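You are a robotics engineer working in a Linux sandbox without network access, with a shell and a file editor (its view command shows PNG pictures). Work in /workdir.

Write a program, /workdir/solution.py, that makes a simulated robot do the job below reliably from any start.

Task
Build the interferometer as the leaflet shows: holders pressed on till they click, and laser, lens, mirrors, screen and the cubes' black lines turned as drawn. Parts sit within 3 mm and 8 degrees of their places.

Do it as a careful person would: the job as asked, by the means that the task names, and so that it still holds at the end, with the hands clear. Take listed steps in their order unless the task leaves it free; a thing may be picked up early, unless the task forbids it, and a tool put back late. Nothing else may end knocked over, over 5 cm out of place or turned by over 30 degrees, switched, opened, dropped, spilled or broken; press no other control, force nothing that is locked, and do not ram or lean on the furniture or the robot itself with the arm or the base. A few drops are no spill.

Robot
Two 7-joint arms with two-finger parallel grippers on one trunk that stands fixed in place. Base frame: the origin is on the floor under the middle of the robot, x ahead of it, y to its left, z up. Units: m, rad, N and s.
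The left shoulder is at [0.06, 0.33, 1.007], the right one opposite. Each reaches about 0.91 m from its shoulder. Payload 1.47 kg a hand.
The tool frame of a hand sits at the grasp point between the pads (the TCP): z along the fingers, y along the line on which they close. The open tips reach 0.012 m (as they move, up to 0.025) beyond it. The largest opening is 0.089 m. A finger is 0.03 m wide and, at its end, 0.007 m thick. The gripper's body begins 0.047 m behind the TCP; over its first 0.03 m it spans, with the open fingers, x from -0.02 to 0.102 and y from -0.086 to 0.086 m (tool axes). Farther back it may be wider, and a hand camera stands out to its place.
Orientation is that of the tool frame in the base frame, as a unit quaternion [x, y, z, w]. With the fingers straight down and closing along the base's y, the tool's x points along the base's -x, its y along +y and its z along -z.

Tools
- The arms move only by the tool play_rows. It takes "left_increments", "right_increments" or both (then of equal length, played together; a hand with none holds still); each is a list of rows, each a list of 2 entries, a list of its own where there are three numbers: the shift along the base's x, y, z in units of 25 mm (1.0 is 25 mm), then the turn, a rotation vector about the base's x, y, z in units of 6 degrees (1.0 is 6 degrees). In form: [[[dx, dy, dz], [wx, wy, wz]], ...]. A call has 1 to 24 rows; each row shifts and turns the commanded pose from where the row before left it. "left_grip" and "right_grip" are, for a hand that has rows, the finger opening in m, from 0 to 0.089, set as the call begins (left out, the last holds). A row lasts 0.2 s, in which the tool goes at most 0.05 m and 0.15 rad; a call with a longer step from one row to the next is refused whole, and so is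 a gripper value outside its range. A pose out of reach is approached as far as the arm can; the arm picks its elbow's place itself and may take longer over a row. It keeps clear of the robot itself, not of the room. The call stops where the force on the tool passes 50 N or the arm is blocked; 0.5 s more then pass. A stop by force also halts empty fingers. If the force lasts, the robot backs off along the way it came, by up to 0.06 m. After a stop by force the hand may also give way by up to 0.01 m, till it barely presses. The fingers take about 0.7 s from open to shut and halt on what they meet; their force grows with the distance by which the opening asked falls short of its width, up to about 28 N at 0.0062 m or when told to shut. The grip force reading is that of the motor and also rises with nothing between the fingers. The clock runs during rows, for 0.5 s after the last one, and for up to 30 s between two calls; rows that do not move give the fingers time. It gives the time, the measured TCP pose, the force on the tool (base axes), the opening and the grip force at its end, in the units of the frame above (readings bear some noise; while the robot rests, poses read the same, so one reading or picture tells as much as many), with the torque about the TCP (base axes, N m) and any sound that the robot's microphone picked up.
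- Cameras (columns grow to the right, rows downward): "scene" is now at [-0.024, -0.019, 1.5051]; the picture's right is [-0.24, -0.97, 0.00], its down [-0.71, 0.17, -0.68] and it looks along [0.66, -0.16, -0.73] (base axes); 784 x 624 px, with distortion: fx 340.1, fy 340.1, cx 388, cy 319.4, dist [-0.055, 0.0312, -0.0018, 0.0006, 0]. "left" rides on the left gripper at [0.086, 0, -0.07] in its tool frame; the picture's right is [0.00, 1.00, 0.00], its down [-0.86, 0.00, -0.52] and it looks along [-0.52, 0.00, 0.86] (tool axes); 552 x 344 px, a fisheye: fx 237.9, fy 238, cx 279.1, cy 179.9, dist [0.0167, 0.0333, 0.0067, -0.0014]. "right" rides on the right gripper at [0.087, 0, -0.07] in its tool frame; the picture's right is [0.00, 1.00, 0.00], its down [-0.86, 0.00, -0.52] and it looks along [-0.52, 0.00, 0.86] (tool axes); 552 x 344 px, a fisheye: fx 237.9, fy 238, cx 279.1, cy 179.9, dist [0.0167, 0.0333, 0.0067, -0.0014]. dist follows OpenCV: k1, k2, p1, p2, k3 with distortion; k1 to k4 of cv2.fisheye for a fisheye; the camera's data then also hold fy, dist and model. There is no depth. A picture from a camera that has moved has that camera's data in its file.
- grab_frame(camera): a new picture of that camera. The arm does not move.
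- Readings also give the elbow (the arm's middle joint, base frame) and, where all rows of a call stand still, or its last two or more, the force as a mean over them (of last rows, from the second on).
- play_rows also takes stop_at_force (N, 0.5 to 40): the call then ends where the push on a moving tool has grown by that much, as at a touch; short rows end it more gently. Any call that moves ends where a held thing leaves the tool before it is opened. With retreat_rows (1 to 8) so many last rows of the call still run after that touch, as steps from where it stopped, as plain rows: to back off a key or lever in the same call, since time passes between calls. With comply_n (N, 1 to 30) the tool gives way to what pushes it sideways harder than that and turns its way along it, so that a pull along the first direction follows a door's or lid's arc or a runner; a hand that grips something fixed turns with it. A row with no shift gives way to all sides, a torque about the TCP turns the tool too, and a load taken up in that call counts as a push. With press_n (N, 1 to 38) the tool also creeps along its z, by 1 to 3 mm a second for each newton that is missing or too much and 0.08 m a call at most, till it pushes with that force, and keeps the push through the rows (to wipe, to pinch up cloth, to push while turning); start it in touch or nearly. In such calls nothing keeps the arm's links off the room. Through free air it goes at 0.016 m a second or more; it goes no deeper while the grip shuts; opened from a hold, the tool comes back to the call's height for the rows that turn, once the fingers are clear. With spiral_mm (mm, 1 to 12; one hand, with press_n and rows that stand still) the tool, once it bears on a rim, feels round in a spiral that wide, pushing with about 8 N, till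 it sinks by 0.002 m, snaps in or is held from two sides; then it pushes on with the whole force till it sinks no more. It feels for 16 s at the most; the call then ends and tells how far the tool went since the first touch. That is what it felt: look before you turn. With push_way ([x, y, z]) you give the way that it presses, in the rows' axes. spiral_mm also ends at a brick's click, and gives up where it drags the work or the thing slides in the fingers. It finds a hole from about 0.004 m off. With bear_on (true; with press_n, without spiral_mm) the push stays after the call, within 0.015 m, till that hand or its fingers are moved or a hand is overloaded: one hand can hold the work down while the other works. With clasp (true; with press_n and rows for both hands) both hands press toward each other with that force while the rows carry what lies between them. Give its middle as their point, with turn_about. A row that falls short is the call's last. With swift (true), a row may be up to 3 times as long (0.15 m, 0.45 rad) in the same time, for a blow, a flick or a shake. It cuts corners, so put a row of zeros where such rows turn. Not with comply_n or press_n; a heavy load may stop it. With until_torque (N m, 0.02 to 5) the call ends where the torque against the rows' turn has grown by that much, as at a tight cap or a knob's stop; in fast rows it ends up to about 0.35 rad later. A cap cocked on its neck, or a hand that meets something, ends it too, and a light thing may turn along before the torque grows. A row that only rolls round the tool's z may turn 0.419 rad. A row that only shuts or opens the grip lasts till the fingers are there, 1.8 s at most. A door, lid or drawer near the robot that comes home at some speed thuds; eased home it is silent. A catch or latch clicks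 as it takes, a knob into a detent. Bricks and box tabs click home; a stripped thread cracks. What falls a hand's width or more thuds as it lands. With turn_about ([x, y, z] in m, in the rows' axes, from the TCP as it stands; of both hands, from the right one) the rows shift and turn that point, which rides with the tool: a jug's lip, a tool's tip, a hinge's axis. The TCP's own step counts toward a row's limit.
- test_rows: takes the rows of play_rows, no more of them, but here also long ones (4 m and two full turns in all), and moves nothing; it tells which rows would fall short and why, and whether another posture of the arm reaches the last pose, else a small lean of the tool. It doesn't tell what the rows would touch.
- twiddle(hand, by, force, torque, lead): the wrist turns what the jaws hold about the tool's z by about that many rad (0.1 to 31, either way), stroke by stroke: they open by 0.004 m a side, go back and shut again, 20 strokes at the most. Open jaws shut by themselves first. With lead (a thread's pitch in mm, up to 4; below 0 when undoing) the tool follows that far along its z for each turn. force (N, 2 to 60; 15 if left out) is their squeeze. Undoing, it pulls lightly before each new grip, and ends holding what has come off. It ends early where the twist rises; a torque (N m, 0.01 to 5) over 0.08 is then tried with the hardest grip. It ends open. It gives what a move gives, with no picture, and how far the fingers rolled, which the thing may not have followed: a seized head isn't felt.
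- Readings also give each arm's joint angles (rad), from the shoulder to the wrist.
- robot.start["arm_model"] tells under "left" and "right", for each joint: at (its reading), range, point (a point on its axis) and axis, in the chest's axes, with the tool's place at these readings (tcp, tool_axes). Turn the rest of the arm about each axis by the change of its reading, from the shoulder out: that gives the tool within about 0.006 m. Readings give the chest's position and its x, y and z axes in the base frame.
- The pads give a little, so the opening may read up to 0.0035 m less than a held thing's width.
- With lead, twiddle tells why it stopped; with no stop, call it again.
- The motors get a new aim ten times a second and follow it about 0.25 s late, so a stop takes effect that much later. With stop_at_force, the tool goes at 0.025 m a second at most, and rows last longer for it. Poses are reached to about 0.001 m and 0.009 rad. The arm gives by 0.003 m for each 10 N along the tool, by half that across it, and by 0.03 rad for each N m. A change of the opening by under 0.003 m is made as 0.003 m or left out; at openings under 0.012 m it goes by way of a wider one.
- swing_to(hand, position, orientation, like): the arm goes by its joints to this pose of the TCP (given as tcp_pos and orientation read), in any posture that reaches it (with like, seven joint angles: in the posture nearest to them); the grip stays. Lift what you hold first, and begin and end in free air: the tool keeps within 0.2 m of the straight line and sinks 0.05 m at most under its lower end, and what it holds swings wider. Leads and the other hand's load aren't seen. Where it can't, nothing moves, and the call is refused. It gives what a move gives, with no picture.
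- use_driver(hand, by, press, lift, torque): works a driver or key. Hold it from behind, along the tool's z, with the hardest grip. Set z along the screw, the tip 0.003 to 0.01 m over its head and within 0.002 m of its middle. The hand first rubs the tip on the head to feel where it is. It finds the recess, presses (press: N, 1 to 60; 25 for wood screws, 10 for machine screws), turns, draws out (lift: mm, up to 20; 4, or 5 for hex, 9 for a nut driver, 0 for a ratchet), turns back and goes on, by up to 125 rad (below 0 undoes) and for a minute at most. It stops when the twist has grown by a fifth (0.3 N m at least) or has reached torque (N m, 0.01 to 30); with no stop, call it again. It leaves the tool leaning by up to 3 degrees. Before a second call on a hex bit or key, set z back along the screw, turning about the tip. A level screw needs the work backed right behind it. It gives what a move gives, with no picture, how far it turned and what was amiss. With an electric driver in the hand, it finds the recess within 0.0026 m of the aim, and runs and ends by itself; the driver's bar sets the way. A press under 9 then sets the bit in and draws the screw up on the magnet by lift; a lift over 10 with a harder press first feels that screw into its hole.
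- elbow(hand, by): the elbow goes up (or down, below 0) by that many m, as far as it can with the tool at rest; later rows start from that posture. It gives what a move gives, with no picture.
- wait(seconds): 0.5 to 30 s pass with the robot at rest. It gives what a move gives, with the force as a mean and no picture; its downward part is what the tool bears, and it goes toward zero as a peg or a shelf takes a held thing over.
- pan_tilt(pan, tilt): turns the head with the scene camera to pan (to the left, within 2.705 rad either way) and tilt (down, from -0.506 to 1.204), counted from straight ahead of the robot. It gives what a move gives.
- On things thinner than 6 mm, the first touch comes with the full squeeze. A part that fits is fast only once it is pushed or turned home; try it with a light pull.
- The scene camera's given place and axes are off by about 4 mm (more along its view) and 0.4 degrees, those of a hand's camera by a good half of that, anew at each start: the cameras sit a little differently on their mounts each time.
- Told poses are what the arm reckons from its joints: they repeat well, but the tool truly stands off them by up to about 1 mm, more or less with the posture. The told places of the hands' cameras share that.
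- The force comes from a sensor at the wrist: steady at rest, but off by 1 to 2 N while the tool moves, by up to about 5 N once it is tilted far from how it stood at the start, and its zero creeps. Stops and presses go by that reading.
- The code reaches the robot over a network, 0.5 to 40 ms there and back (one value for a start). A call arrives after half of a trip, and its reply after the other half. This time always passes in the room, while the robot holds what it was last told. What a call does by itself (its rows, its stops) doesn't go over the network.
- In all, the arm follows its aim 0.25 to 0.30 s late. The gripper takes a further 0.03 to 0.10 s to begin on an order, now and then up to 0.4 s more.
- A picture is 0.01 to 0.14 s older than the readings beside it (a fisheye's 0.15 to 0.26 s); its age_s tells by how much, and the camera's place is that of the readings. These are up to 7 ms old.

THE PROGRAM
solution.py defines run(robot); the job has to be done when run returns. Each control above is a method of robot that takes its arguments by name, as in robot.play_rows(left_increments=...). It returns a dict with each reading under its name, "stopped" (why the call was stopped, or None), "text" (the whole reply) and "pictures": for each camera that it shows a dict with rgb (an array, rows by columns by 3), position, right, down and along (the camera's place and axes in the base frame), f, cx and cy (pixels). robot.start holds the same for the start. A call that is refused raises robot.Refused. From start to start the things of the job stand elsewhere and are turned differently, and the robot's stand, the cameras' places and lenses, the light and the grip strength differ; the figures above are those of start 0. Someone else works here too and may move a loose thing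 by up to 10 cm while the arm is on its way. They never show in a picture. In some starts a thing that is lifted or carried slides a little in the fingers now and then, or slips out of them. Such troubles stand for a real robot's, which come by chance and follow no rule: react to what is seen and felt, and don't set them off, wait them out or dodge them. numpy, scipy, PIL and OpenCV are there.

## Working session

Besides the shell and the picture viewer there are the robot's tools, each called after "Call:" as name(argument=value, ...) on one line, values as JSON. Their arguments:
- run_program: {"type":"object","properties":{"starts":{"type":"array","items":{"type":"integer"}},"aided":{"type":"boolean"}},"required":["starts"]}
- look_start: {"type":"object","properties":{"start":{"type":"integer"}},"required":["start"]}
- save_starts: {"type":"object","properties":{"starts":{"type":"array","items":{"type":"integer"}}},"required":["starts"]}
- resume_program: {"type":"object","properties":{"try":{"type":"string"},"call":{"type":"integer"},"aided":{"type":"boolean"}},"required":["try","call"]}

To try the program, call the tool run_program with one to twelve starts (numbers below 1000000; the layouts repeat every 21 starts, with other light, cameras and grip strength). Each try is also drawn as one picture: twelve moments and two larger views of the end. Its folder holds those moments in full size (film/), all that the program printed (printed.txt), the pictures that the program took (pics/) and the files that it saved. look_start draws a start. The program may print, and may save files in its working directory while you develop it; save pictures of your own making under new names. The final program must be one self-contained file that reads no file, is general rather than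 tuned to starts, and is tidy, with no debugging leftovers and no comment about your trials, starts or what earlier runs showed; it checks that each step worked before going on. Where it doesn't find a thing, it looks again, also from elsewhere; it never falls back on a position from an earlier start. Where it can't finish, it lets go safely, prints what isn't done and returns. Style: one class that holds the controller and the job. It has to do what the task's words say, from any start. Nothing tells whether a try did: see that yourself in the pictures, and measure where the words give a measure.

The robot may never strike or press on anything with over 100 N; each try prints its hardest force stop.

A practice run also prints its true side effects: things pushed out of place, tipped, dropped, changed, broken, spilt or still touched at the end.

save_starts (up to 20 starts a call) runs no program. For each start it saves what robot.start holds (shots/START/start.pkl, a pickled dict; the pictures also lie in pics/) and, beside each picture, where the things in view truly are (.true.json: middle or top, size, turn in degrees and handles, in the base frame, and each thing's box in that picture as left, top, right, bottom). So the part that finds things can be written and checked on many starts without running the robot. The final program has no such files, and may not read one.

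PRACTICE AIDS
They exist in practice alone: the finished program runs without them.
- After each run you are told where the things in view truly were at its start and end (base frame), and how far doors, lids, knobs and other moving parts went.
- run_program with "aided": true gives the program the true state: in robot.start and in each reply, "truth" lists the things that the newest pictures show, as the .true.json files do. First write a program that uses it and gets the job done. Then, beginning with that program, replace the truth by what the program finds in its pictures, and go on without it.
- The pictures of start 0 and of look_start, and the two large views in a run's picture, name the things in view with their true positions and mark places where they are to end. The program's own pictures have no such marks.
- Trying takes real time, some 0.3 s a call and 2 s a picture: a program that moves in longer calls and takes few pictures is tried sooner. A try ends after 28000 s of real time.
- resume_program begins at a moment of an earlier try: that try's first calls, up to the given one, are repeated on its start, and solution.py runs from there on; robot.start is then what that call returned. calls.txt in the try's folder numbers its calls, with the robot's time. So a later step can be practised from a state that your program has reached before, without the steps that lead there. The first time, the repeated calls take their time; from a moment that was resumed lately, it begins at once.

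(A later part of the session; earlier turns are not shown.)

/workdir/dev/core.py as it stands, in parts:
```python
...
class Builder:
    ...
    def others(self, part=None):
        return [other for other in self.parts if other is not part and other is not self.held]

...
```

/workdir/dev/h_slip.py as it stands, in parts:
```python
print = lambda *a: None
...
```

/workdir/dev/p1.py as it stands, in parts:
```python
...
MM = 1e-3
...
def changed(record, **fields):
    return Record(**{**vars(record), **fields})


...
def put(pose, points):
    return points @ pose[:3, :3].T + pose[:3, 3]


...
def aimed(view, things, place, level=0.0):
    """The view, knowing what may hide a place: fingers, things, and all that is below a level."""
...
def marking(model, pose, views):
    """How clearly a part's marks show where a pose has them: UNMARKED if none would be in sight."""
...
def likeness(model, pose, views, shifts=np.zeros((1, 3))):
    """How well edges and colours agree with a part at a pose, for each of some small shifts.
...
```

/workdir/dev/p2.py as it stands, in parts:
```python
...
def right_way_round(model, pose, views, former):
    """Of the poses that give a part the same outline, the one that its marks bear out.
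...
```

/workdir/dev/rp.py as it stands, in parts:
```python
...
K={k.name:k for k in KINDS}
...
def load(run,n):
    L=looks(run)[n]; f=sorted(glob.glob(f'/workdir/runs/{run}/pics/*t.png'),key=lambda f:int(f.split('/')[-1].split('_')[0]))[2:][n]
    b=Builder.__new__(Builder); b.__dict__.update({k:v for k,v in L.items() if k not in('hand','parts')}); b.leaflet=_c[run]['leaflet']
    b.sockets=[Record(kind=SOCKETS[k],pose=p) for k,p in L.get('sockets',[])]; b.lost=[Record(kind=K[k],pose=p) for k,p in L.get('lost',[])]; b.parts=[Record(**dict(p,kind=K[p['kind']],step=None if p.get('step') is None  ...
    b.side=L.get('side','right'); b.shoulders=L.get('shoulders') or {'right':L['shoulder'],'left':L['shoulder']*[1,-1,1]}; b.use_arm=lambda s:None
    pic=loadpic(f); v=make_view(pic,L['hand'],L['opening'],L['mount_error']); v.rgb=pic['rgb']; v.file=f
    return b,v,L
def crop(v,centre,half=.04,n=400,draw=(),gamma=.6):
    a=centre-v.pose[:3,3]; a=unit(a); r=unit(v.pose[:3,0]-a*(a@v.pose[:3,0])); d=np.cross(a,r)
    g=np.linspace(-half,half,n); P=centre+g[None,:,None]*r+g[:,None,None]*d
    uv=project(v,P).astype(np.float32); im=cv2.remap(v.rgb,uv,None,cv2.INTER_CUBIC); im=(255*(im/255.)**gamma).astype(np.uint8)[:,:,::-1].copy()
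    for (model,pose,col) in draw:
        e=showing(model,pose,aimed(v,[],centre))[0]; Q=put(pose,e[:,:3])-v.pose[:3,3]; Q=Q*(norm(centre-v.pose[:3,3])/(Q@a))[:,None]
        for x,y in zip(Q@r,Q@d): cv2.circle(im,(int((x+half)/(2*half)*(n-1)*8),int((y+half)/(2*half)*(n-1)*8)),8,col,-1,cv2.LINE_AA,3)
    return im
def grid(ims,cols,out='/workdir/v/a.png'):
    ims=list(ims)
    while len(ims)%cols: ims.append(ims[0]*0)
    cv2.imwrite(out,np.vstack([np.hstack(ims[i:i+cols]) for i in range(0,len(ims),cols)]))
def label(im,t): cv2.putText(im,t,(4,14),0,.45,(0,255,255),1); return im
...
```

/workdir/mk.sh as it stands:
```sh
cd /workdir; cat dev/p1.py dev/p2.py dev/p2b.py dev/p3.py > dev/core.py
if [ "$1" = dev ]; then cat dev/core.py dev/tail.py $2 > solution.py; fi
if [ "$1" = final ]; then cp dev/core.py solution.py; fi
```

```bash
cd /workdir && cat dev/tail.py dev/h_slip.py dev/t72.py dev/t74.py dev/rp.py dev/ed.py dev/brief.py
```

```text
# ---- development tail
import pickle, time, os, traceback
from copy import deepcopy
LOG = open('log.txt', 'w')
LOOKS = []
def log(*a):
    LOG.write(' '.join(str(x) for x in a) + '\n'); LOG.flush()
def fmt(p): return '(%.1f %.1f %.1f | %.1f %.1f %.1f)' % (*p[:3, 3] / MM, *turn_of(p) / DEG)
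def fl(v, n=1): return '[' + ' '.join('%.*f' % (n, x) for x in v) + ']'
def snapshot(b):
    d = {k: deepcopy(v) for k, v in vars(b).items() if k not in ('robot', 'reading', 'parts', 'held', 'leaflet', 'sockets', 'lost') and not callable(v)}
    d['parts'] = [dict(vars(p), kind=p.kind.name, held=p is b.held, step=None if p.step is None else STEPS.index(p.step)) for p in b.parts]
    d['sockets'] = [(next(n for n in SOCKETS if SOCKETS[n] is s.kind), s.pose) for s in b.sockets]
    d['lost'] = [(p.kind.name, p.pose) for p in b.lost]
    return d
class Spy:
    def __init__(s, robot): s.r = robot; s.start = robot.start; s.Refused = robot.Refused; s.n = 0; s.truth = None
    def __getattr__(s, name):
        def call(**kw):
            r = getattr(s.r, name)(**kw); s.n += 1; b = s.b
            if name == 'grab_frame':
                LOOKS.append(dict(snapshot(b), call=s.n, hand=b.hand(), opening=b.read('width'), mount_error=b.mount_errors[b.side], truth=r.get('truth'), step=STEP[0], phase=STEP[1]))
                s.truth = r.get('truth')
                log('  #%d look %d' % (s.n, len(LOOKS) - 1))
            elif 'right_tcp_pos' in r:
                extra = [l for l in r['text'].split('\n') if not l.startswith(('left', 'right', 'chest', 'head', 'time', 'truth', 'stops so'))]
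                r0 = r; r = {k.replace(b.side, 'right'): v for k, v in r.items() if b.side == 'right' or not k.startswith('right')}; e = np.array(r['right_tcp_pos']) - b.aim[:3, 3]
                log('  #%d t%.0f' % (s.n, r['time_s']), len(kw.get(b.side + '_increments', [])), fl(np.array(r['right_tcp_pos']) / MM), 'e', fl(e / MM), 'F', fl(r['right_force']), 'M', fl(r['right_torque'], 2), 'w%.1f' % (r['right_width'] / MM), 'T' if 'stop_at_force' in kw else '', 'Q', fl(np.degrees(r['right_joint angles']), 0), ' '.join(extra).replace('(right hand): the force on the tool changed by as much as was asked', 'TOUCH').split('; the commanded')[0][:200], 'SNAP' if 'snap' in r['text'] else '', 'THUD' if 'thud' in r['text'] else '', 'LEFT' if b.side == 'left' else ''); r = r0
            return r
        return call
STEP = ['', '']
_locate = locate
def locate(model, pose, views, *a, **k):
    s, p = _locate(model, pose, views, *a, **k)
    if STEP[1] not in ('survey', 'find'): log('    locate', model.name, '%.2f' % s, fmt(inverse(pose) @ p))
    return s, p
def traced(name):
    f = getattr(Builder, name)
    def g(self, *a, **k):
        if name == 'build': STEP[0] = a[0].kind.name + '@' + a[0].stud; log('==', STEP[0])
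        elif name == 'inspect': STEP[0] = 'inspect'; log('== inspect')
        elif name not in ('measure_grip', 'set_board', 'match_anyhow'): log('-', name); STEP[1] = name
        grip, board = self.grip, self.board
        try: r = f(self, *a, **k)
        except RuntimeError as e:
            if name in ('build', 'calibrate', 'inspect', 'put_away'): log('!!', STEP, e)
            raise
        if name == 'measure_grip': log('    grip change', fl(turn_of(self.grip @ inverse(grip)) / DEG), 'contact', fl((put(self.grip, self.held.kind.contact) - put(grip, self.held.kind.contact)) / MM))
        if name == 'set_board' and board is not None: log('    board', fmt(inverse(board) @ self.board))
        if name == 'approach': log('    plan lean %.0f width %.1f cost %.1f' % (np.degrees(np.arccos(-(settled(r) @ self.hold.hand)[2, 2])), self.hold.width / MM, self.hold.cost), '' if self.hold.stopover is None else 'STOPOVER %s w%.0f %s up %s' % (self.side, self.hold.width / MM, fl(self.hold.stopover[:3, 3] / MM, 0), fl(self.hold.stopover[2, :3], 1)))
        if name == 'calibrate': log('    mount', fmt(self.mount_errors['right']), 'board', fmt(self.board))
        if name == 'survey': log('    parts', len(self.parts))
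        if name == 'match_anyhow': log('    anyhow %.2f' % r[0], '' if r[1] is None else 'at %s up %s' % (fl(put(r[1], a[0].middle) / MM, 0), fl(r[1][2, :3], 2)))
        if name == 'find':
            STEP[1] = 'approach'; p = self.parts[-1]
            log('    found', 'NOTHING' if self.missing(a[0].kind) else 'at %s up %s' % (fl(put(p.pose, p.kind.middle) / MM, 0), fl(p.pose[2, :3], 2)))
        return r
    setattr(Builder, name, g)
for _n in 'build approach take drag carry insert centre release check measure_grip set_board calibrate survey recover find match_anyhow set_down put_away inspect'.split():
    traced(_n)
def run(robot):
    spy = Spy(robot); b = spy.b = Builder(spy); t = time.time()
    try: harness(b) if 'harness' in globals() else b.run()
    except Exception: log(traceback.format_exc()); print(traceback.format_exc()[-200:])
    pickle.dump(dict(looks=LOOKS, leaflet=b.leaflet), open('looks.pkl', 'wb'))
    print('real %.0f s, cpu %.0f s, calls %d' % (time.time() - t, time.process_time(), spy.n))

print = lambda *a: None
def harness(b):
    rng = np.random.default_rng(int(b.robot.start['pictures']['right']['rgb'].sum()) + SEED)
    todo = [s for s in STEPS if rng.random() < CHANCE.get(s.kind.name, CHANCE['other'])]
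    take, build, undone, find = b.take, b.build, b.undone, b.find
    state = dict(step=None); given_up = []; tries = {}
    def my_take(part):
        take(part)
        if any(s is state['step'] for s in todo):
            todo[:] = [s for s in todo if s is not state['step']]
            up = b.clear(b.aim); a = rng.uniform(0, 2 * np.pi)
            up = shifted(b.aim, min(rng.uniform(0.05, 0.11), (up - b.aim)[2, 3]) * Z)
            b.go(up, turned(up, up[:3, 3], rng.uniform(2, 7) * DEG * np.array([np.cos(a), np.sin(a), 0])), stride=0.03)
            part.pose = b.hand() @ b.grip; b.held = None; b.lose(part)
            b.move(b.aim, opening=min(0.089, b.hold.width + 0.006), stride=0.03, rests=3)
            log('DROP'); raise RuntimeError('dropped')
    def my_build(step):
        state['step'] = step; n = tries[STEPS.index(step)] = tries.get(STEPS.index(step), 0) + 1
        if (n > 11 or b.misses > 6 or state.pop('gone', 0)) and not b.held:
            log('DROP GIVEN UP', step.kind.name); b.misses = 0
            given_up.extend(s for s in STEPS[STEPS.index(step):] if s.stud == step.stud); return
        build(step)
    def my_find(step):
        m = b.misses; find(step); state['gone'] = b.misses > m
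    b.take, b.build, b.find = my_take, my_build, my_find
    b.undone = lambda: [s for s in undone() if not any(s is g for g in given_up)]
    inspect = b.inspect; b.inspect = lambda: None if given_up else inspect()
    b.run()
SEED = 5
CHANCE = {"holder": 0.12, "screen clip": 0.3, "screen": 0.5, "other": 0.25}
from rp import *
import re
def groups(run,pre):
    out=[]; cur=[]; step=''
    for l in open(f'/workdir/runs/{run}/log.txt'):
        if l.startswith('=='): step=l[3:]
        m=re.match(r'  #\d+ look (\d+)',l)
        if m: cur.append(int(m[1]))
        m=re.match(r'    anyhow (\S+) at \[(.*?)\] up \[(.*?)\]',l)
        if m and step.startswith(pre): out.append((cur[-4:],float(m[1]),np.array(m[2].split(),float)*MM,m[3]))
    return out
if __name__=='__main__':
    ims=[]
    for run,pre,i,c in [('035_start80','mirror',0,(515,-604,753)),('035_start84','mirror',5,(604,-695,750)),('035_start77','screen@',0,(700,-598,770))]:
        g=groups(run,pre)[i]; print(g)
        for n in g[0]: ims.append(label(crop(load(run,n)[1],np.array(c)*MM,.05,280,gamma=.8),f'{run} {n}'))
    grid(ims,4)
from t72 import *
import os
jobs=[(f'035_start{r}',pre,k) for r in (76,77,78,79,80,81,84) for pre,k in (('beam',CUBE),('laser@',LASER),('mirror',MIRROR),('screen@',SCREEN))]
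items=[]
for run,pre,k in jobs:
    G=groups(run,pre)
    for i,g in enumerate(G):
        if g[1]>(.29 if k is SCREEN else .25): items.append((run,k,i,g))
items.append(('035_start77',SCREEN,0,(groups('035_start77','screen@')[0][0],0,np.array([.7,-.598,.77]),'')))
items.append(('035_start80',MIRROR,100,(groups('035_start80','mirror')[0][0],0,np.array([.515,-.604,.753]),'')))
out=[]
for run,k,i,(ns,s,c,up) in items[int(sys.argv[1])::2]:
    b=load(run,ns[3])[0]; views=[load(run,n)[1] for n in ns]; things=b.others()+b.sockets
    p=locate_anyhow(k,np.array([c]),b.level,views,things,b.chance)
    out.append((run,k.name,i,ns,s,p))
pickle.dump(out,open(f'/tmp/marks{sys.argv[1]}.pkl','wb')); print(len(out))
import sys,glob,json,time,pickle; sys.path[:0]=['/workdir','/workdir/dev']
from core import *
from base import loadpic
K={k.name:k for k in KINDS}
_c={}
def looks(run):
    if run not in _c: _c[run]=pickle.load(open(f'/workdir/runs/{run}/looks.pkl','rb'))
    return _c[run]['looks']
def load(run,n):
    L=looks(run)[n]; f=sorted(glob.glob(f'/workdir/runs/{run}/pics/*t.png'),key=lambda f:int(f.split('/')[-1].split('_')[0]))[2:][n]
    b=Builder.__new__(Builder); b.__dict__.update({k:v for k,v in L.items() if k not in('hand','parts')}); b.leaflet=_c[run]['leaflet']
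    b.sockets=[Record(kind=SOCKETS[k],pose=p) for k,p in L.get('sockets',[])]; b.lost=[Record(kind=K[k],pose=p) for k,p in L.get('lost',[])]; b.parts=[Record(**dict(p,kind=K[p['kind']],step=None if p.get('step') is None else STEPS[p['step']])) for p in L['parts']]; b.held=next((p for p in b.parts if p.held),None)
    b.side=L.get('side','right'); b.shoulders=L.get('shoulders') or {'right':L['shoulder'],'left':L['shoulder']*[1,-1,1]}; b.use_arm=lambda s:None
    pic=loadpic(f); v=make_view(pic,L['hand'],L['opening'],L['mount_error']); v.rgb=pic['rgb']; v.file=f
    return b,v,L
def crop(v,centre,half=.04,n=400,draw=(),gamma=.6):
    a=centre-v.pose[:3,3]; a=unit(a); r=unit(v.pose[:3,0]-a*(a@v.pose[:3,0])); d=np.cross(a,r)
    g=np.linspace(-half,half,n); P=centre+g[None,:,None]*r+g[:,None,None]*d
    uv=project(v,P).astype(np.float32); im=cv2.remap(v.rgb,uv,None,cv2.INTER_CUBIC); im=(255*(im/255.)**gamma).astype(np.uint8)[:,:,::-1].copy()
    for (model,pose,col) in draw:
        e=showing(model,pose,aimed(v,[],centre))[0]; Q=put(pose,e[:,:3])-v.pose[:3,3]; Q=Q*(norm(centre-v.pose[:3,3])/(Q@a))[:,None]
        for x,y in zip(Q@r,Q@d): cv2.circle(im,(int((x+half)/(2*half)*(n-1)*8),int((y+half)/(2*half)*(n-1)*8)),8,col,-1,cv2.LINE_AA,3)
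    return im
def grid(ims,cols,out='/workdir/v/a.png'):
    ims=list(ims)
    while len(ims)%cols: ims.append(ims[0]*0)
    cv2.imwrite(out,np.vstack([np.hstack(ims[i:i+cols]) for i in range(0,len(ims),cols)]))
def label(im,t): cv2.putText(im,t,(4,14),0,.45,(0,255,255),1); return im
def fmt(p): return '(%.1f %.1f %.1f | %.1f %.1f %.1f)' % (*p[:3, 3] / MM, *turn_of(p) / DEG)
def edit(f,*pairs):
    f='/workdir/dev/'+f; s=open(f).read()
    for a,b in pairs:
        assert s.count(a)==1,(a,s.count(a)); s=s.replace(a,b)
    open(f,'w').write(s)
def between(f,a,b,new):
    f='/workdir/dev/'+f; s=open(f).read(); assert s.count(a)==1,a; i=s.index(a); j=s.index(b,i) if b else len(s); open(f,'w').write(s[:i]+new+s[j:])
import sys,re
def brief(run,only=False):
    L=open(f'/workdir/runs/{run}/log.txt').read().split('\n'); out=[]; ph=''; cur=''; fz=[]
    def flush():
        nonlocal cur,fz
        if fz: cur+=' P[%s]'%' '.join(fz); fz=[]
    for l in L:
        if l.startswith('=='): flush(); out.append(cur); a=l[3:].replace(' ','').split('@'); cur=a[0][:7]+'@'+a[-1][:6]
        elif l.startswith('- '): flush(); ph=l[2:]; cur+=' '+ph.upper() if ph in('survey','put_away','set_down') else ''
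        elif l.startswith('!!'): flush(); cur+=' !!'+l.split(']')[-1][:60]
        elif l.startswith('DROP'): cur+=' '+l
        elif 'locate' in l:
            m=re.search(r'(\d\.\d\d) \((\S+) (\S+) (\S+) \| (\S+) (\S+) (\S+)\)',l); v=[float(x) for x in m.groups()[1:]]
            big=max(map(abs,v[:3]))>1.5 or (abs(v[5])>2.5 and 'holder' not in l)
            cur+=' %s%s'%({'approach':'A','check':'C','carry':'S'}.get(ph,ph[:2]),m[1][1:])+('(%s,%s,%s|%s)'%(m[2],m[3],m[4],m[7]) if big else '')
        elif 'plan lean' in l: cur+=' L%s'%l.split()[2]+(' '+l[l.index('STOP'):] if 'STOP' in l else '')
        elif ' anyhow ' in l: cur+=' any'+l.split()[1][1:]
        elif ' found ' in l: cur+=' '+l.strip()
        elif ' like ' in l: cur+=' '+l.split()[1][1:]
        elif 'grip change' in l:
            a=re.findall(r'\[(.*?)\]',l); c=a[1].split(); r=a[0].split()[1]
            if max(abs(float(x)) for x in c+[r])>1.4: cur+=' G(%s,%s|%s)'%(c[0],c[2],r)
        elif 'board (' in l and 'mount' not in l:
            v=[float(x) for x in re.findall(r'-?\d+\.\d',l)]
            if max(map(abs,v[:2]))>4.5: cur+=' BOARD(%.0f,%.0f,%.0f)'%(v[0],v[1],v[5])
        elif ph in('insert',) and ' F [' in l:
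            z=re.search(r'\[\S+ \S+ (\S+)\] e',l)[1]; f=re.search(r'F \[\S+ \S+ (\S+)\]',l)[1]
            if len(fz)==0: z0=float(z); fz.append('')
            else: fz.append('%.1f:%.0f%s'%(z0-float(z),float(f),'S' if 'SNAP' in l else 'B' if 'blocked' in l else 'T' if 'TOUCH' in l else ''))
            if fz[0]=='' and len(fz)>1: fz.pop(0)
        elif 'Error' in l: cur+=' '+l
    flush(); out.append(cur)
    t=[l for l in L if re.match(r'  #\d+ t',l)][-1].split()[:2]
    if only: out=[o for o in out if re.search(r'!!|BOARD|G\(|STOP|found|DROP|inspect|Error',o)]
    return out+[' '.join(t)]
if __name__=='__main__':
    for r in sys.argv[1:]:
        if r!='-s': print('####',r); print('\n'.join(brief(r,'-s' in sys.argv)))
```

```bash
cd /workdir && sh mk.sh && cat > dev/t75.py <<'EOF'
from t72 import *
D=pickle.load(open('/tmp/marks0.pkl','rb'))+pickle.load(open('/tmp/marks1.pkl','rb'))
D.sort(key=lambda d:(d[1],d[0],d[2]))
for run,name,i,ns,s,p in D:
    if not name.startswith(sys.argv[1]): continue
    k=K[name]; b=load(run,ns[3])[0]; views=[load(run,n)[1] for n in ns]; things=b.others()+b.sockets
    sights=[aimed(v,things,put(p,k.middle)) for v in views]
    tw=p@k.twins; m=np.array([marking(k,t,sights) for t in tw]); o=np.argsort(-m)
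    u=[]
    for j in o:
        if not u or abs(m[j]-m[u[-1]])>0.004: u.append(j)
    print(run[4:],i,'old %.2f like %.2f'%(s,likeness(k,p,sights)[0]),'z%.0f'%((put(p,k.middle)[2]-b.level)/MM),' '.join('%.2f(z%.1f,y%.1f)'%(m[j],tw[j][2,2],tw[j][2,1]) for j in u[:4]))
EOF
export OMP_NUM_THREADS=1 OPENBLAS_NUM_THREADS=1; cd dev; for k in beam laser mirror screen; do echo $k; python3 t75.py $k; done
```

```text
beam
start77 0 old 0.73 like 0.73 z13 0.39(z0.0,y-0.0) 0.33(z-0.0,y1.0) 0.31(z0.0,y-1.0) 0.16(z-0.0,y-1.0)
start77 1 old 0.67 like 0.67 z13 0.56(z1.0,y-0.0) 0.36(z0.0,y-1.0) 0.32(z0.0,y-0.0) 0.29(z0.0,y-1.0)
start77 2 old 0.68 like 0.68 z13 0.57(z1.0,y0.0) 0.35(z-0.0,y-1.0) 0.33(z0.0,y-1.0) 0.33(z0.0,y0.0)
start77 3 old 0.76 like 0.76 z13 0.47(z-0.0,y1.0) 0.39(z-0.0,y0.0) 0.29(z-0.0,y-0.0) 0.25(z0.0,y-0.0)
start77 4 old 0.69 like 0.69 z12 0.35(z-0.0,y-1.0) 0.32(z0.0,y-1.0) 0.28(z0.0,y0.0) 0.19(z0.0,y-0.0)
start77 5 old 0.70 like 0.70 z13 0.50(z-0.0,y0.0) 0.43(z-0.0,y-1.0) 0.26(z-0.0,y1.0) 0.24(z-0.0,y-0.0)
start77 6 old 0.68 like 0.68 z13 0.40(z-0.0,y-1.0) 0.38(z0.0,y0.0) 0.36(z0.0,y1.0) 0.29(z-0.0,y-0.0)
start77 7 old 0.70 like 0.70 z13 0.36(z0.0,y-0.0) 0.28(z0.0,y1.0) 0.26(z0.0,y-1.0) 0.21(z-0.0,y0.0)
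start77 8 old 0.71 like 0.71 z13 0.37(z-0.0,y1.0) 0.35(z0.0,y0.0) 0.33(z0.0,y-0.0) 0.31(z-0.0,y-1.0)
start77 9 old 0.56 like 0.56 z18 0.64(z1.0,y0.0) 0.20(z-0.0,y-0.0) 0.18(z-0.0,y-1.0) 0.15(z-0.0,y1.0)
start77 10 old 0.70 like 0.70 z13 0.59(z1.0,y-0.0) 0.50(z0.0,y-1.0) 0.46(z0.0,y-0.0) 0.45(z-0.0,y-0.0)
start77 11 old 0.73 like 0.73 z13 0.43(z-0.0,y-0.0) 0.40(z-0.0,y1.0) 0.27(z-0.0,y1.0) 0.24(z-0.0,y0.0)
start77 12 old 0.73 like 0.73 z13 0.41(z0.0,y0.0) 0.39(z-0.0,y0.0) 0.37(z-0.0,y1.0) 0.35(z-0.0,y1.0)
start77 13 old 0.31 like 0.31 z12 0.43(z-0.0,y-0.0) 0.33(z-0.0,y-1.0) 0.22(z-0.0,y-1.0) 0.18(z1.0,y-0.0)
start77 25 old 0.35 like 0.35 z13 0.38(z-0.0,y1.0) 0.29(z-0.0,y0.0) 0.27(z-0.0,y-1.0) 0.20(z-0.0,y0.0)
start79 0 old 0.72 like 0.72 z13 0.42(z-0.0,y1.0) 0.41(z-0.0,y0.0) 0.38(z-0.0,y-1.0) 0.32(z-0.0,y0.0)
start79 1 old 0.70 like 0.70 z13 0.42(z-0.0,y1.0) 0.36(z-0.0,y0.0) 0.31(z0.0,y-0.0) 0.21(z0.0,y1.0)
start79 2 old 0.73 like 0.73 z13 0.46(z-0.0,y1.0) 0.40(z-0.0,y-0.0) 0.30(z-0.0,y-0.0) 0.27(z0.0,y1.0)
start79 3 old 0.29 like 0.30 z13 0.18(z0.2,y-0.0) 0.16(z-1.0,y0.0) 0.13(z-1.0,y0.2) 0.11(z-0.2,y-1.0)
start79 10 old 0.28 like 0.50 z80 0.58(z-0.6,y-0.7) 0.48(z-0.6,y-0.3) 0.14(z-0.7,y0.6) 0.12(z-0.7,y0.3)
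start79 16 old 0.74 like 0.74 z13 0.47(z-0.0,y1.0) 0.41(z0.0,y-0.0) 0.37(z-0.0,y-0.0) 0.30(z-0.0,y1.0)
start79 17 old 0.74 like 0.74 z13 0.40(z-0.0,y-1.0) 0.37(z-0.0,y0.0) 0.30(z0.0,y-0.0) 0.28(z-0.0,y-1.0)
start79 18 old 0.72 like 0.76 z13 0.50(z-0.0,y-1.0) 0.43(z-0.0,y0.0) 0.37(z0.0,y0.0) 0.23(z0.0,y1.0)
start81 0 old 0.67 like 0.67 z13 0.58(z1.0,y0.0) 0.46(z-0.0,y-1.0) 0.35(z0.0,y-1.0) 0.35(z0.0,y-0.0)
start81 1 old 0.73 like 0.72 z13 0.46(z-0.0,y-0.0) 0.38(z-0.0,y1.0) 0.27(z0.0,y-1.0) 0.26(z-0.0,y1.0)
start81 2 old 0.70 like 0.70 z13 0.58(z1.0,y-0.0) 0.40(z-0.0,y1.0) 0.34(z0.0,y1.0) 0.30(z-0.0,y-0.0)
start81 3 old 0.71 like 0.71 z13 0.40(z-0.0,y-0.0) 0.38(z-0.0,y-1.0) 0.34(z0.0,y0.0) 0.33(z0.0,y1.0)
start81 4 old 0.68 like 0.67 z13 0.55(z1.0,y0.0) 0.42(z-0.0,y-0.0) 0.40(z-0.0,y1.0) 0.37(z-0.0,y-1.0)
start81 5 old 0.73 like 0.73 z13 0.45(z-0.0,y-0.0) 0.42(z-0.0,y-1.0) 0.35(z0.0,y-0.0) 0.30(z0.0,y1.0)
start81 6 old 0.65 like 0.65 z13 0.54(z1.0,y0.0) 0.50(z-0.0,y-1.0) 0.44(z-0.0,y-0.0) 0.22(z0.0,y0.0)
start81 7 old 0.67 like 0.67 z12 0.54(z1.0,y0.0) 0.41(z-0.0,y0.0) 0.39(z-0.0,y1.0) 0.36(z0.0,y-1.0)
start81 8 old 0.72 like 0.72 z13 0.43(z-0.0,y-0.0) 0.38(z-0.0,y1.0) 0.29(z0.0,y0.0) 0.24(z0.0,y1.0)
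start81 9 old 0.66 like 0.66 z13 0.55(z1.0,y-0.0) 0.43(z-0.0,y-0.0) 0.40(z-0.0,y-0.0) 0.38(z-0.0,y-1.0)
start84 0 old 0.62 like 0.62 z30 0.27(z0.0,y1.0) 0.23(z-0.0,y1.0) 0.22(z0.0,y-1.0) 0.19(z0.0,y0.0)
start84 1 old 0.61 like 0.61 z30 0.30(z0.0,y1.0) 0.29(z0.0,y0.0) 0.14(z-0.0,y0.0) 0.10(z-0.0,y1.0)
start84 2 old 0.58 like 0.58 z30 0.37(z-0.0,y1.0) 0.34(z-0.0,y0.0) 0.17(z0.0,y0.0) 0.15(z-1.0,y-0.0)
start84 3 old 0.59 like 0.59 z30 0.42(z0.0,y-1.0) 0.32(z0.0,y0.0) 0.31(z-0.0,y-0.0) 0.26(z-0.0,y-1.0)
start84 4 old 0.61 like 0.61 z30 0.36(z0.0,y1.0) 0.35(z0.0,y-0.0) 0.28(z-0.0,y0.0) 0.25(z-0.0,y1.0)
start84 5 old 0.59 like 0.59 z30 0.38(z-0.0,y0.0) 0.35(z-0.0,y-1.0) 0.18(z-0.0,y-0.0) 0.15(z-1.0,y0.0)
start84 6 old 0.59 like 0.60 z30 0.33(z0.0,y-0.0) 0.27(z0.0,y1.0) 0.23(z0.0,y-0.0) 0.16(z-0.0,y1.0)
start84 7 old 0.62 like 0.62 z13 0.48(z1.0,y-0.0) 0.45(z0.0,y-1.0) 0.43(z0.0,y-0.0) 0.38(z-0.0,y-0.0)
start84 8 old 0.67 like 0.67 z13 0.54(z1.0,y-0.0) 0.41(z0.0,y-1.0) 0.38(z-0.0,y-1.0) 0.34(z0.0,y0.0)
start84 9 old 0.70 like 0.66 z14 0.49(z-0.0,y-0.0) 0.49(z1.0,y0.0) 0.43(z-0.0,y-1.0) 0.37(z0.0,y1.0)
start84 10 old 0.74 like 0.74 z12 0.49(z0.0,y-0.0) 0.36(z0.0,y-1.0) 0.32(z-0.0,y-0.0) 0.32(z-0.0,y-1.0)
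start84 11 old 0.75 like 0.75 z13 0.48(z0.0,y-0.0) 0.44(z-0.0,y0.0) 0.44(z0.0,y-1.0) 0.43(z-0.0,y1.0)
laser
start79 0 old 0.62 like 0.61 z9 0.53(z-0.1,y-1.0) 0.48(z0.1,y1.0)
start79 1 old 0.64 like 0.64 z13 0.54(z1.0,y0.0) 0.15(z-1.0,y-0.0)
start81 0 old 0.60 like 0.60 z9 0.61(z-0.0,y1.0) 0.47(z0.0,y-1.0)
start81 1 old 0.64 like 0.64 z9 0.53(z-0.0,y-1.0) 0.45(z0.0,y1.0)
start81 2 old 0.69 like 0.69 z12 0.53(z1.0,y0.0) 0.15(z-1.0,y-0.0)
start84 0 old 0.47 like 0.47 z14 0.45(z0.2,y1.0) 0.11(z-0.2,y-1.0)
start84 1 old 0.66 like 0.52 z12 0.15(z-1.0,y0.1) 0.07(z1.0,y-0.1)
start84 2 old 0.56 like 0.56 z30 0.46(z-0.0,y0.0) 0.07(z0.0,y-0.0)
start84 3 old 0.65 like 0.65 z12 0.50(z1.0,y0.0) 0.15(z-1.0,y-0.0)
mirror
start76 0 old 0.78 like 0.77 z18 0.61(z1.0,y-0.0) 0.48(z-1.0,y0.0)
start78 0 old 0.83 like 0.83 z6 0.72(z-0.1,y-1.0) 0.15(z-0.1,y1.0)
start78 1 old 0.82 like 0.82 z6 0.62(z0.1,y-1.0) 0.15(z-0.1,y1.0)
start78 2 old 0.78 like 0.78 z18 0.54(z-1.0,y0.0) 0.50(z1.0,y-0.0)
start80 0 old 0.26 like 0.32 z14 0.48(z-0.0,y0.0) 0.20(z-0.0,y-0.0)
start80 100 old 0.00 like 0.65 z14 0.55(z-0.0,y-1.0) 0.15(z0.0,y1.0)
start81 0 old 0.57 like 0.74 z14 0.15(z-0.4,y0.9) 0.04(z0.4,y-0.9)
start81 1 old 0.73 like 0.68 z18 0.60(z-1.0,y0.1) 0.43(z1.0,y-0.1)
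start84 0 old 0.74 like 0.75 z4 0.15(z-0.0,y1.0) 0.07(z0.0,y-1.0)
start84 1 old 0.79 like 0.79 z4 0.15(z-0.0,y1.0) 0.05(z-0.0,y-1.0)
start84 2 old 0.75 like 0.74 z4 0.59(z0.0,y-1.0) 0.15(z-0.0,y1.0)
start84 3 old 0.78 like 0.77 z5 0.65(z-0.0,y-1.0) 0.15(z-0.0,y1.0)
start84 4 old 0.74 like 0.75 z5 0.62(z0.0,y-1.0) 0.15(z-0.0,y1.0)
start84 5 old 0.34 like 0.68 z30 0.65(z0.0,y-1.0) 0.15(z-0.0,y1.0)
start84 10 old 0.31 like 0.25 z28 0.56(z-0.2,y-0.4) 0.24(z0.2,y0.4)
start84 12 old 0.67 like 0.66 z18 0.50(z1.0,y0.0) 0.29(z-1.0,y-0.0)
screen
start76 0 old 0.47 like 0.74 z11 0.33(z-0.4,y0.9)
start76 1 old 0.52 like 0.77 z26 0.28(z1.0,y0.0)
start77 0 old 0.00 like 0.71 z30 0.19(z1.0,y-0.3)
start77 7 old 0.31 like 0.67 z15 0.03(z0.0,y1.0)
start77 8 old 0.32 like 0.63 z33 0.24(z-0.4,y-0.3)
start77 24 old 0.31 like 0.68 z15 0.01(z0.0,y1.0)
start77 29 old 0.31 like 0.62 z23 0.25(z-0.4,y-0.7)
start77 40 old 0.37 like 0.71 z30 0.19(z0.0,y-0.3)
start77 41 old 0.64 like 0.83 z2 0.38(z0.0,y1.0)
start77 42 old 0.62 like 0.83 z3 0.37(z-0.0,y-1.0)
start77 43 old 0.63 like 0.83 z3 0.38(z-0.0,y-1.0)
start77 44 old 0.60 like 0.81 z3 0.33(z-0.0,y-1.0)
start77 45 old 0.60 like 0.81 z3 0.35(z0.0,y-1.0)
start78 0 old 0.51 like 0.82 z13 0.32(z0.2,y1.0)
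start78 1 old 0.48 like 0.79 z12 0.34(z-0.2,y1.0)
start78 2 old 0.69 like 0.86 z3 0.34(z-0.0,y1.0)
start78 3 old 0.68 like 0.86 z3 0.34(z0.0,y-1.0)
start78 4 old 0.67 like 0.85 z3 0.33(z0.0,y-1.0)
start78 5 old 0.67 like 0.85 z3 0.34(z0.0,y1.0)
start78 6 old 0.63 like 0.83 z3 0.35(z0.0,y1.0)
start78 7 old 0.45 like 0.73 z25 0.10(z1.0,y0.0)
start79 0 old 0.63 like 0.83 z2 0.31(z-0.0,y1.0)
start79 1 old 0.70 like 0.87 z2 0.29(z-0.0,y1.0)
start79 2 old 0.69 like 0.86 z2 0.31(z0.0,y-1.0)
start79 16 old 0.30 like 0.62 z27 0.01(z-0.8,y0.5)
start79 38 old 0.33 like 0.72 z10 0.00(z0.0,y-0.9)
start79 52 old 0.36 like 0.68 z15 0.04(z-0.0,y1.0)
start79 70 old 0.31 like 0.66 z50 0.52(z0.9,y0.2)
start79 72 old 0.30 like 0.63 z40 0.39(z-0.0,y0.2)
start79 74 old 0.30 like 0.62 z19 0.36(z0.6,y-0.8)
start79 80 old 0.45 like 0.72 z9 -0.01(z-0.0,y-1.0)
start81 0 old 0.32 like 0.80 z12 0.34(z0.2,y1.0)
start81 1 old 0.35 like 0.76 z12 0.30(z-0.2,y1.0)
start81 2 old 0.41 like 0.81 z12 0.33(z0.0,y-1.0)
start81 3 old 0.61 like 0.82 z3 0.34(z0.0,y-1.0)
start81 4 old 0.56 like 0.79 z25 0.18(z0.0,y0.0)
```

```bash
cd /workdir && cat > dev/t76.py <<'EOF'
from t72 import *
D=pickle.load(open('/tmp/marks0.pkl','rb'))+pickle.load(open('/tmp/marks1.pkl','rb'))
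want=[tuple(a.split(':')) for a in sys.argv[2:]]
ims=[]
for w in want:
  for run,name,i,ns,s,p in D:
    if not name.startswith(sys.argv[1]) or (run[9:],str(i))!=w: continue
    k=K[name]; b=load(run,ns[3])[0]; views=[load(run,n)[1] for n in ns]; things=b.others()+b.sockets
    sights=[aimed(v,things,put(p,k.middle)) for v in views]
    q=right_way_round(k,p,sights,p)
    half=k.height*1.0
    for v in views: ims.append(label(crop(v,put(p,k.middle),half,220,gamma=.8),':'.join(w)))
    for v in views[::2]: ims.append(label(crop(v,put(p,k.middle),half,220,gamma=.8,draw=[(changed(k,edges=k.marks),q,(0,0,255))]),':'.join(w)))
grid(ims,6)
EOF
cd dev; python3 t76.py beam 81:0 81:1 81:3 77:0 84:9
```

```text
(no output)
```

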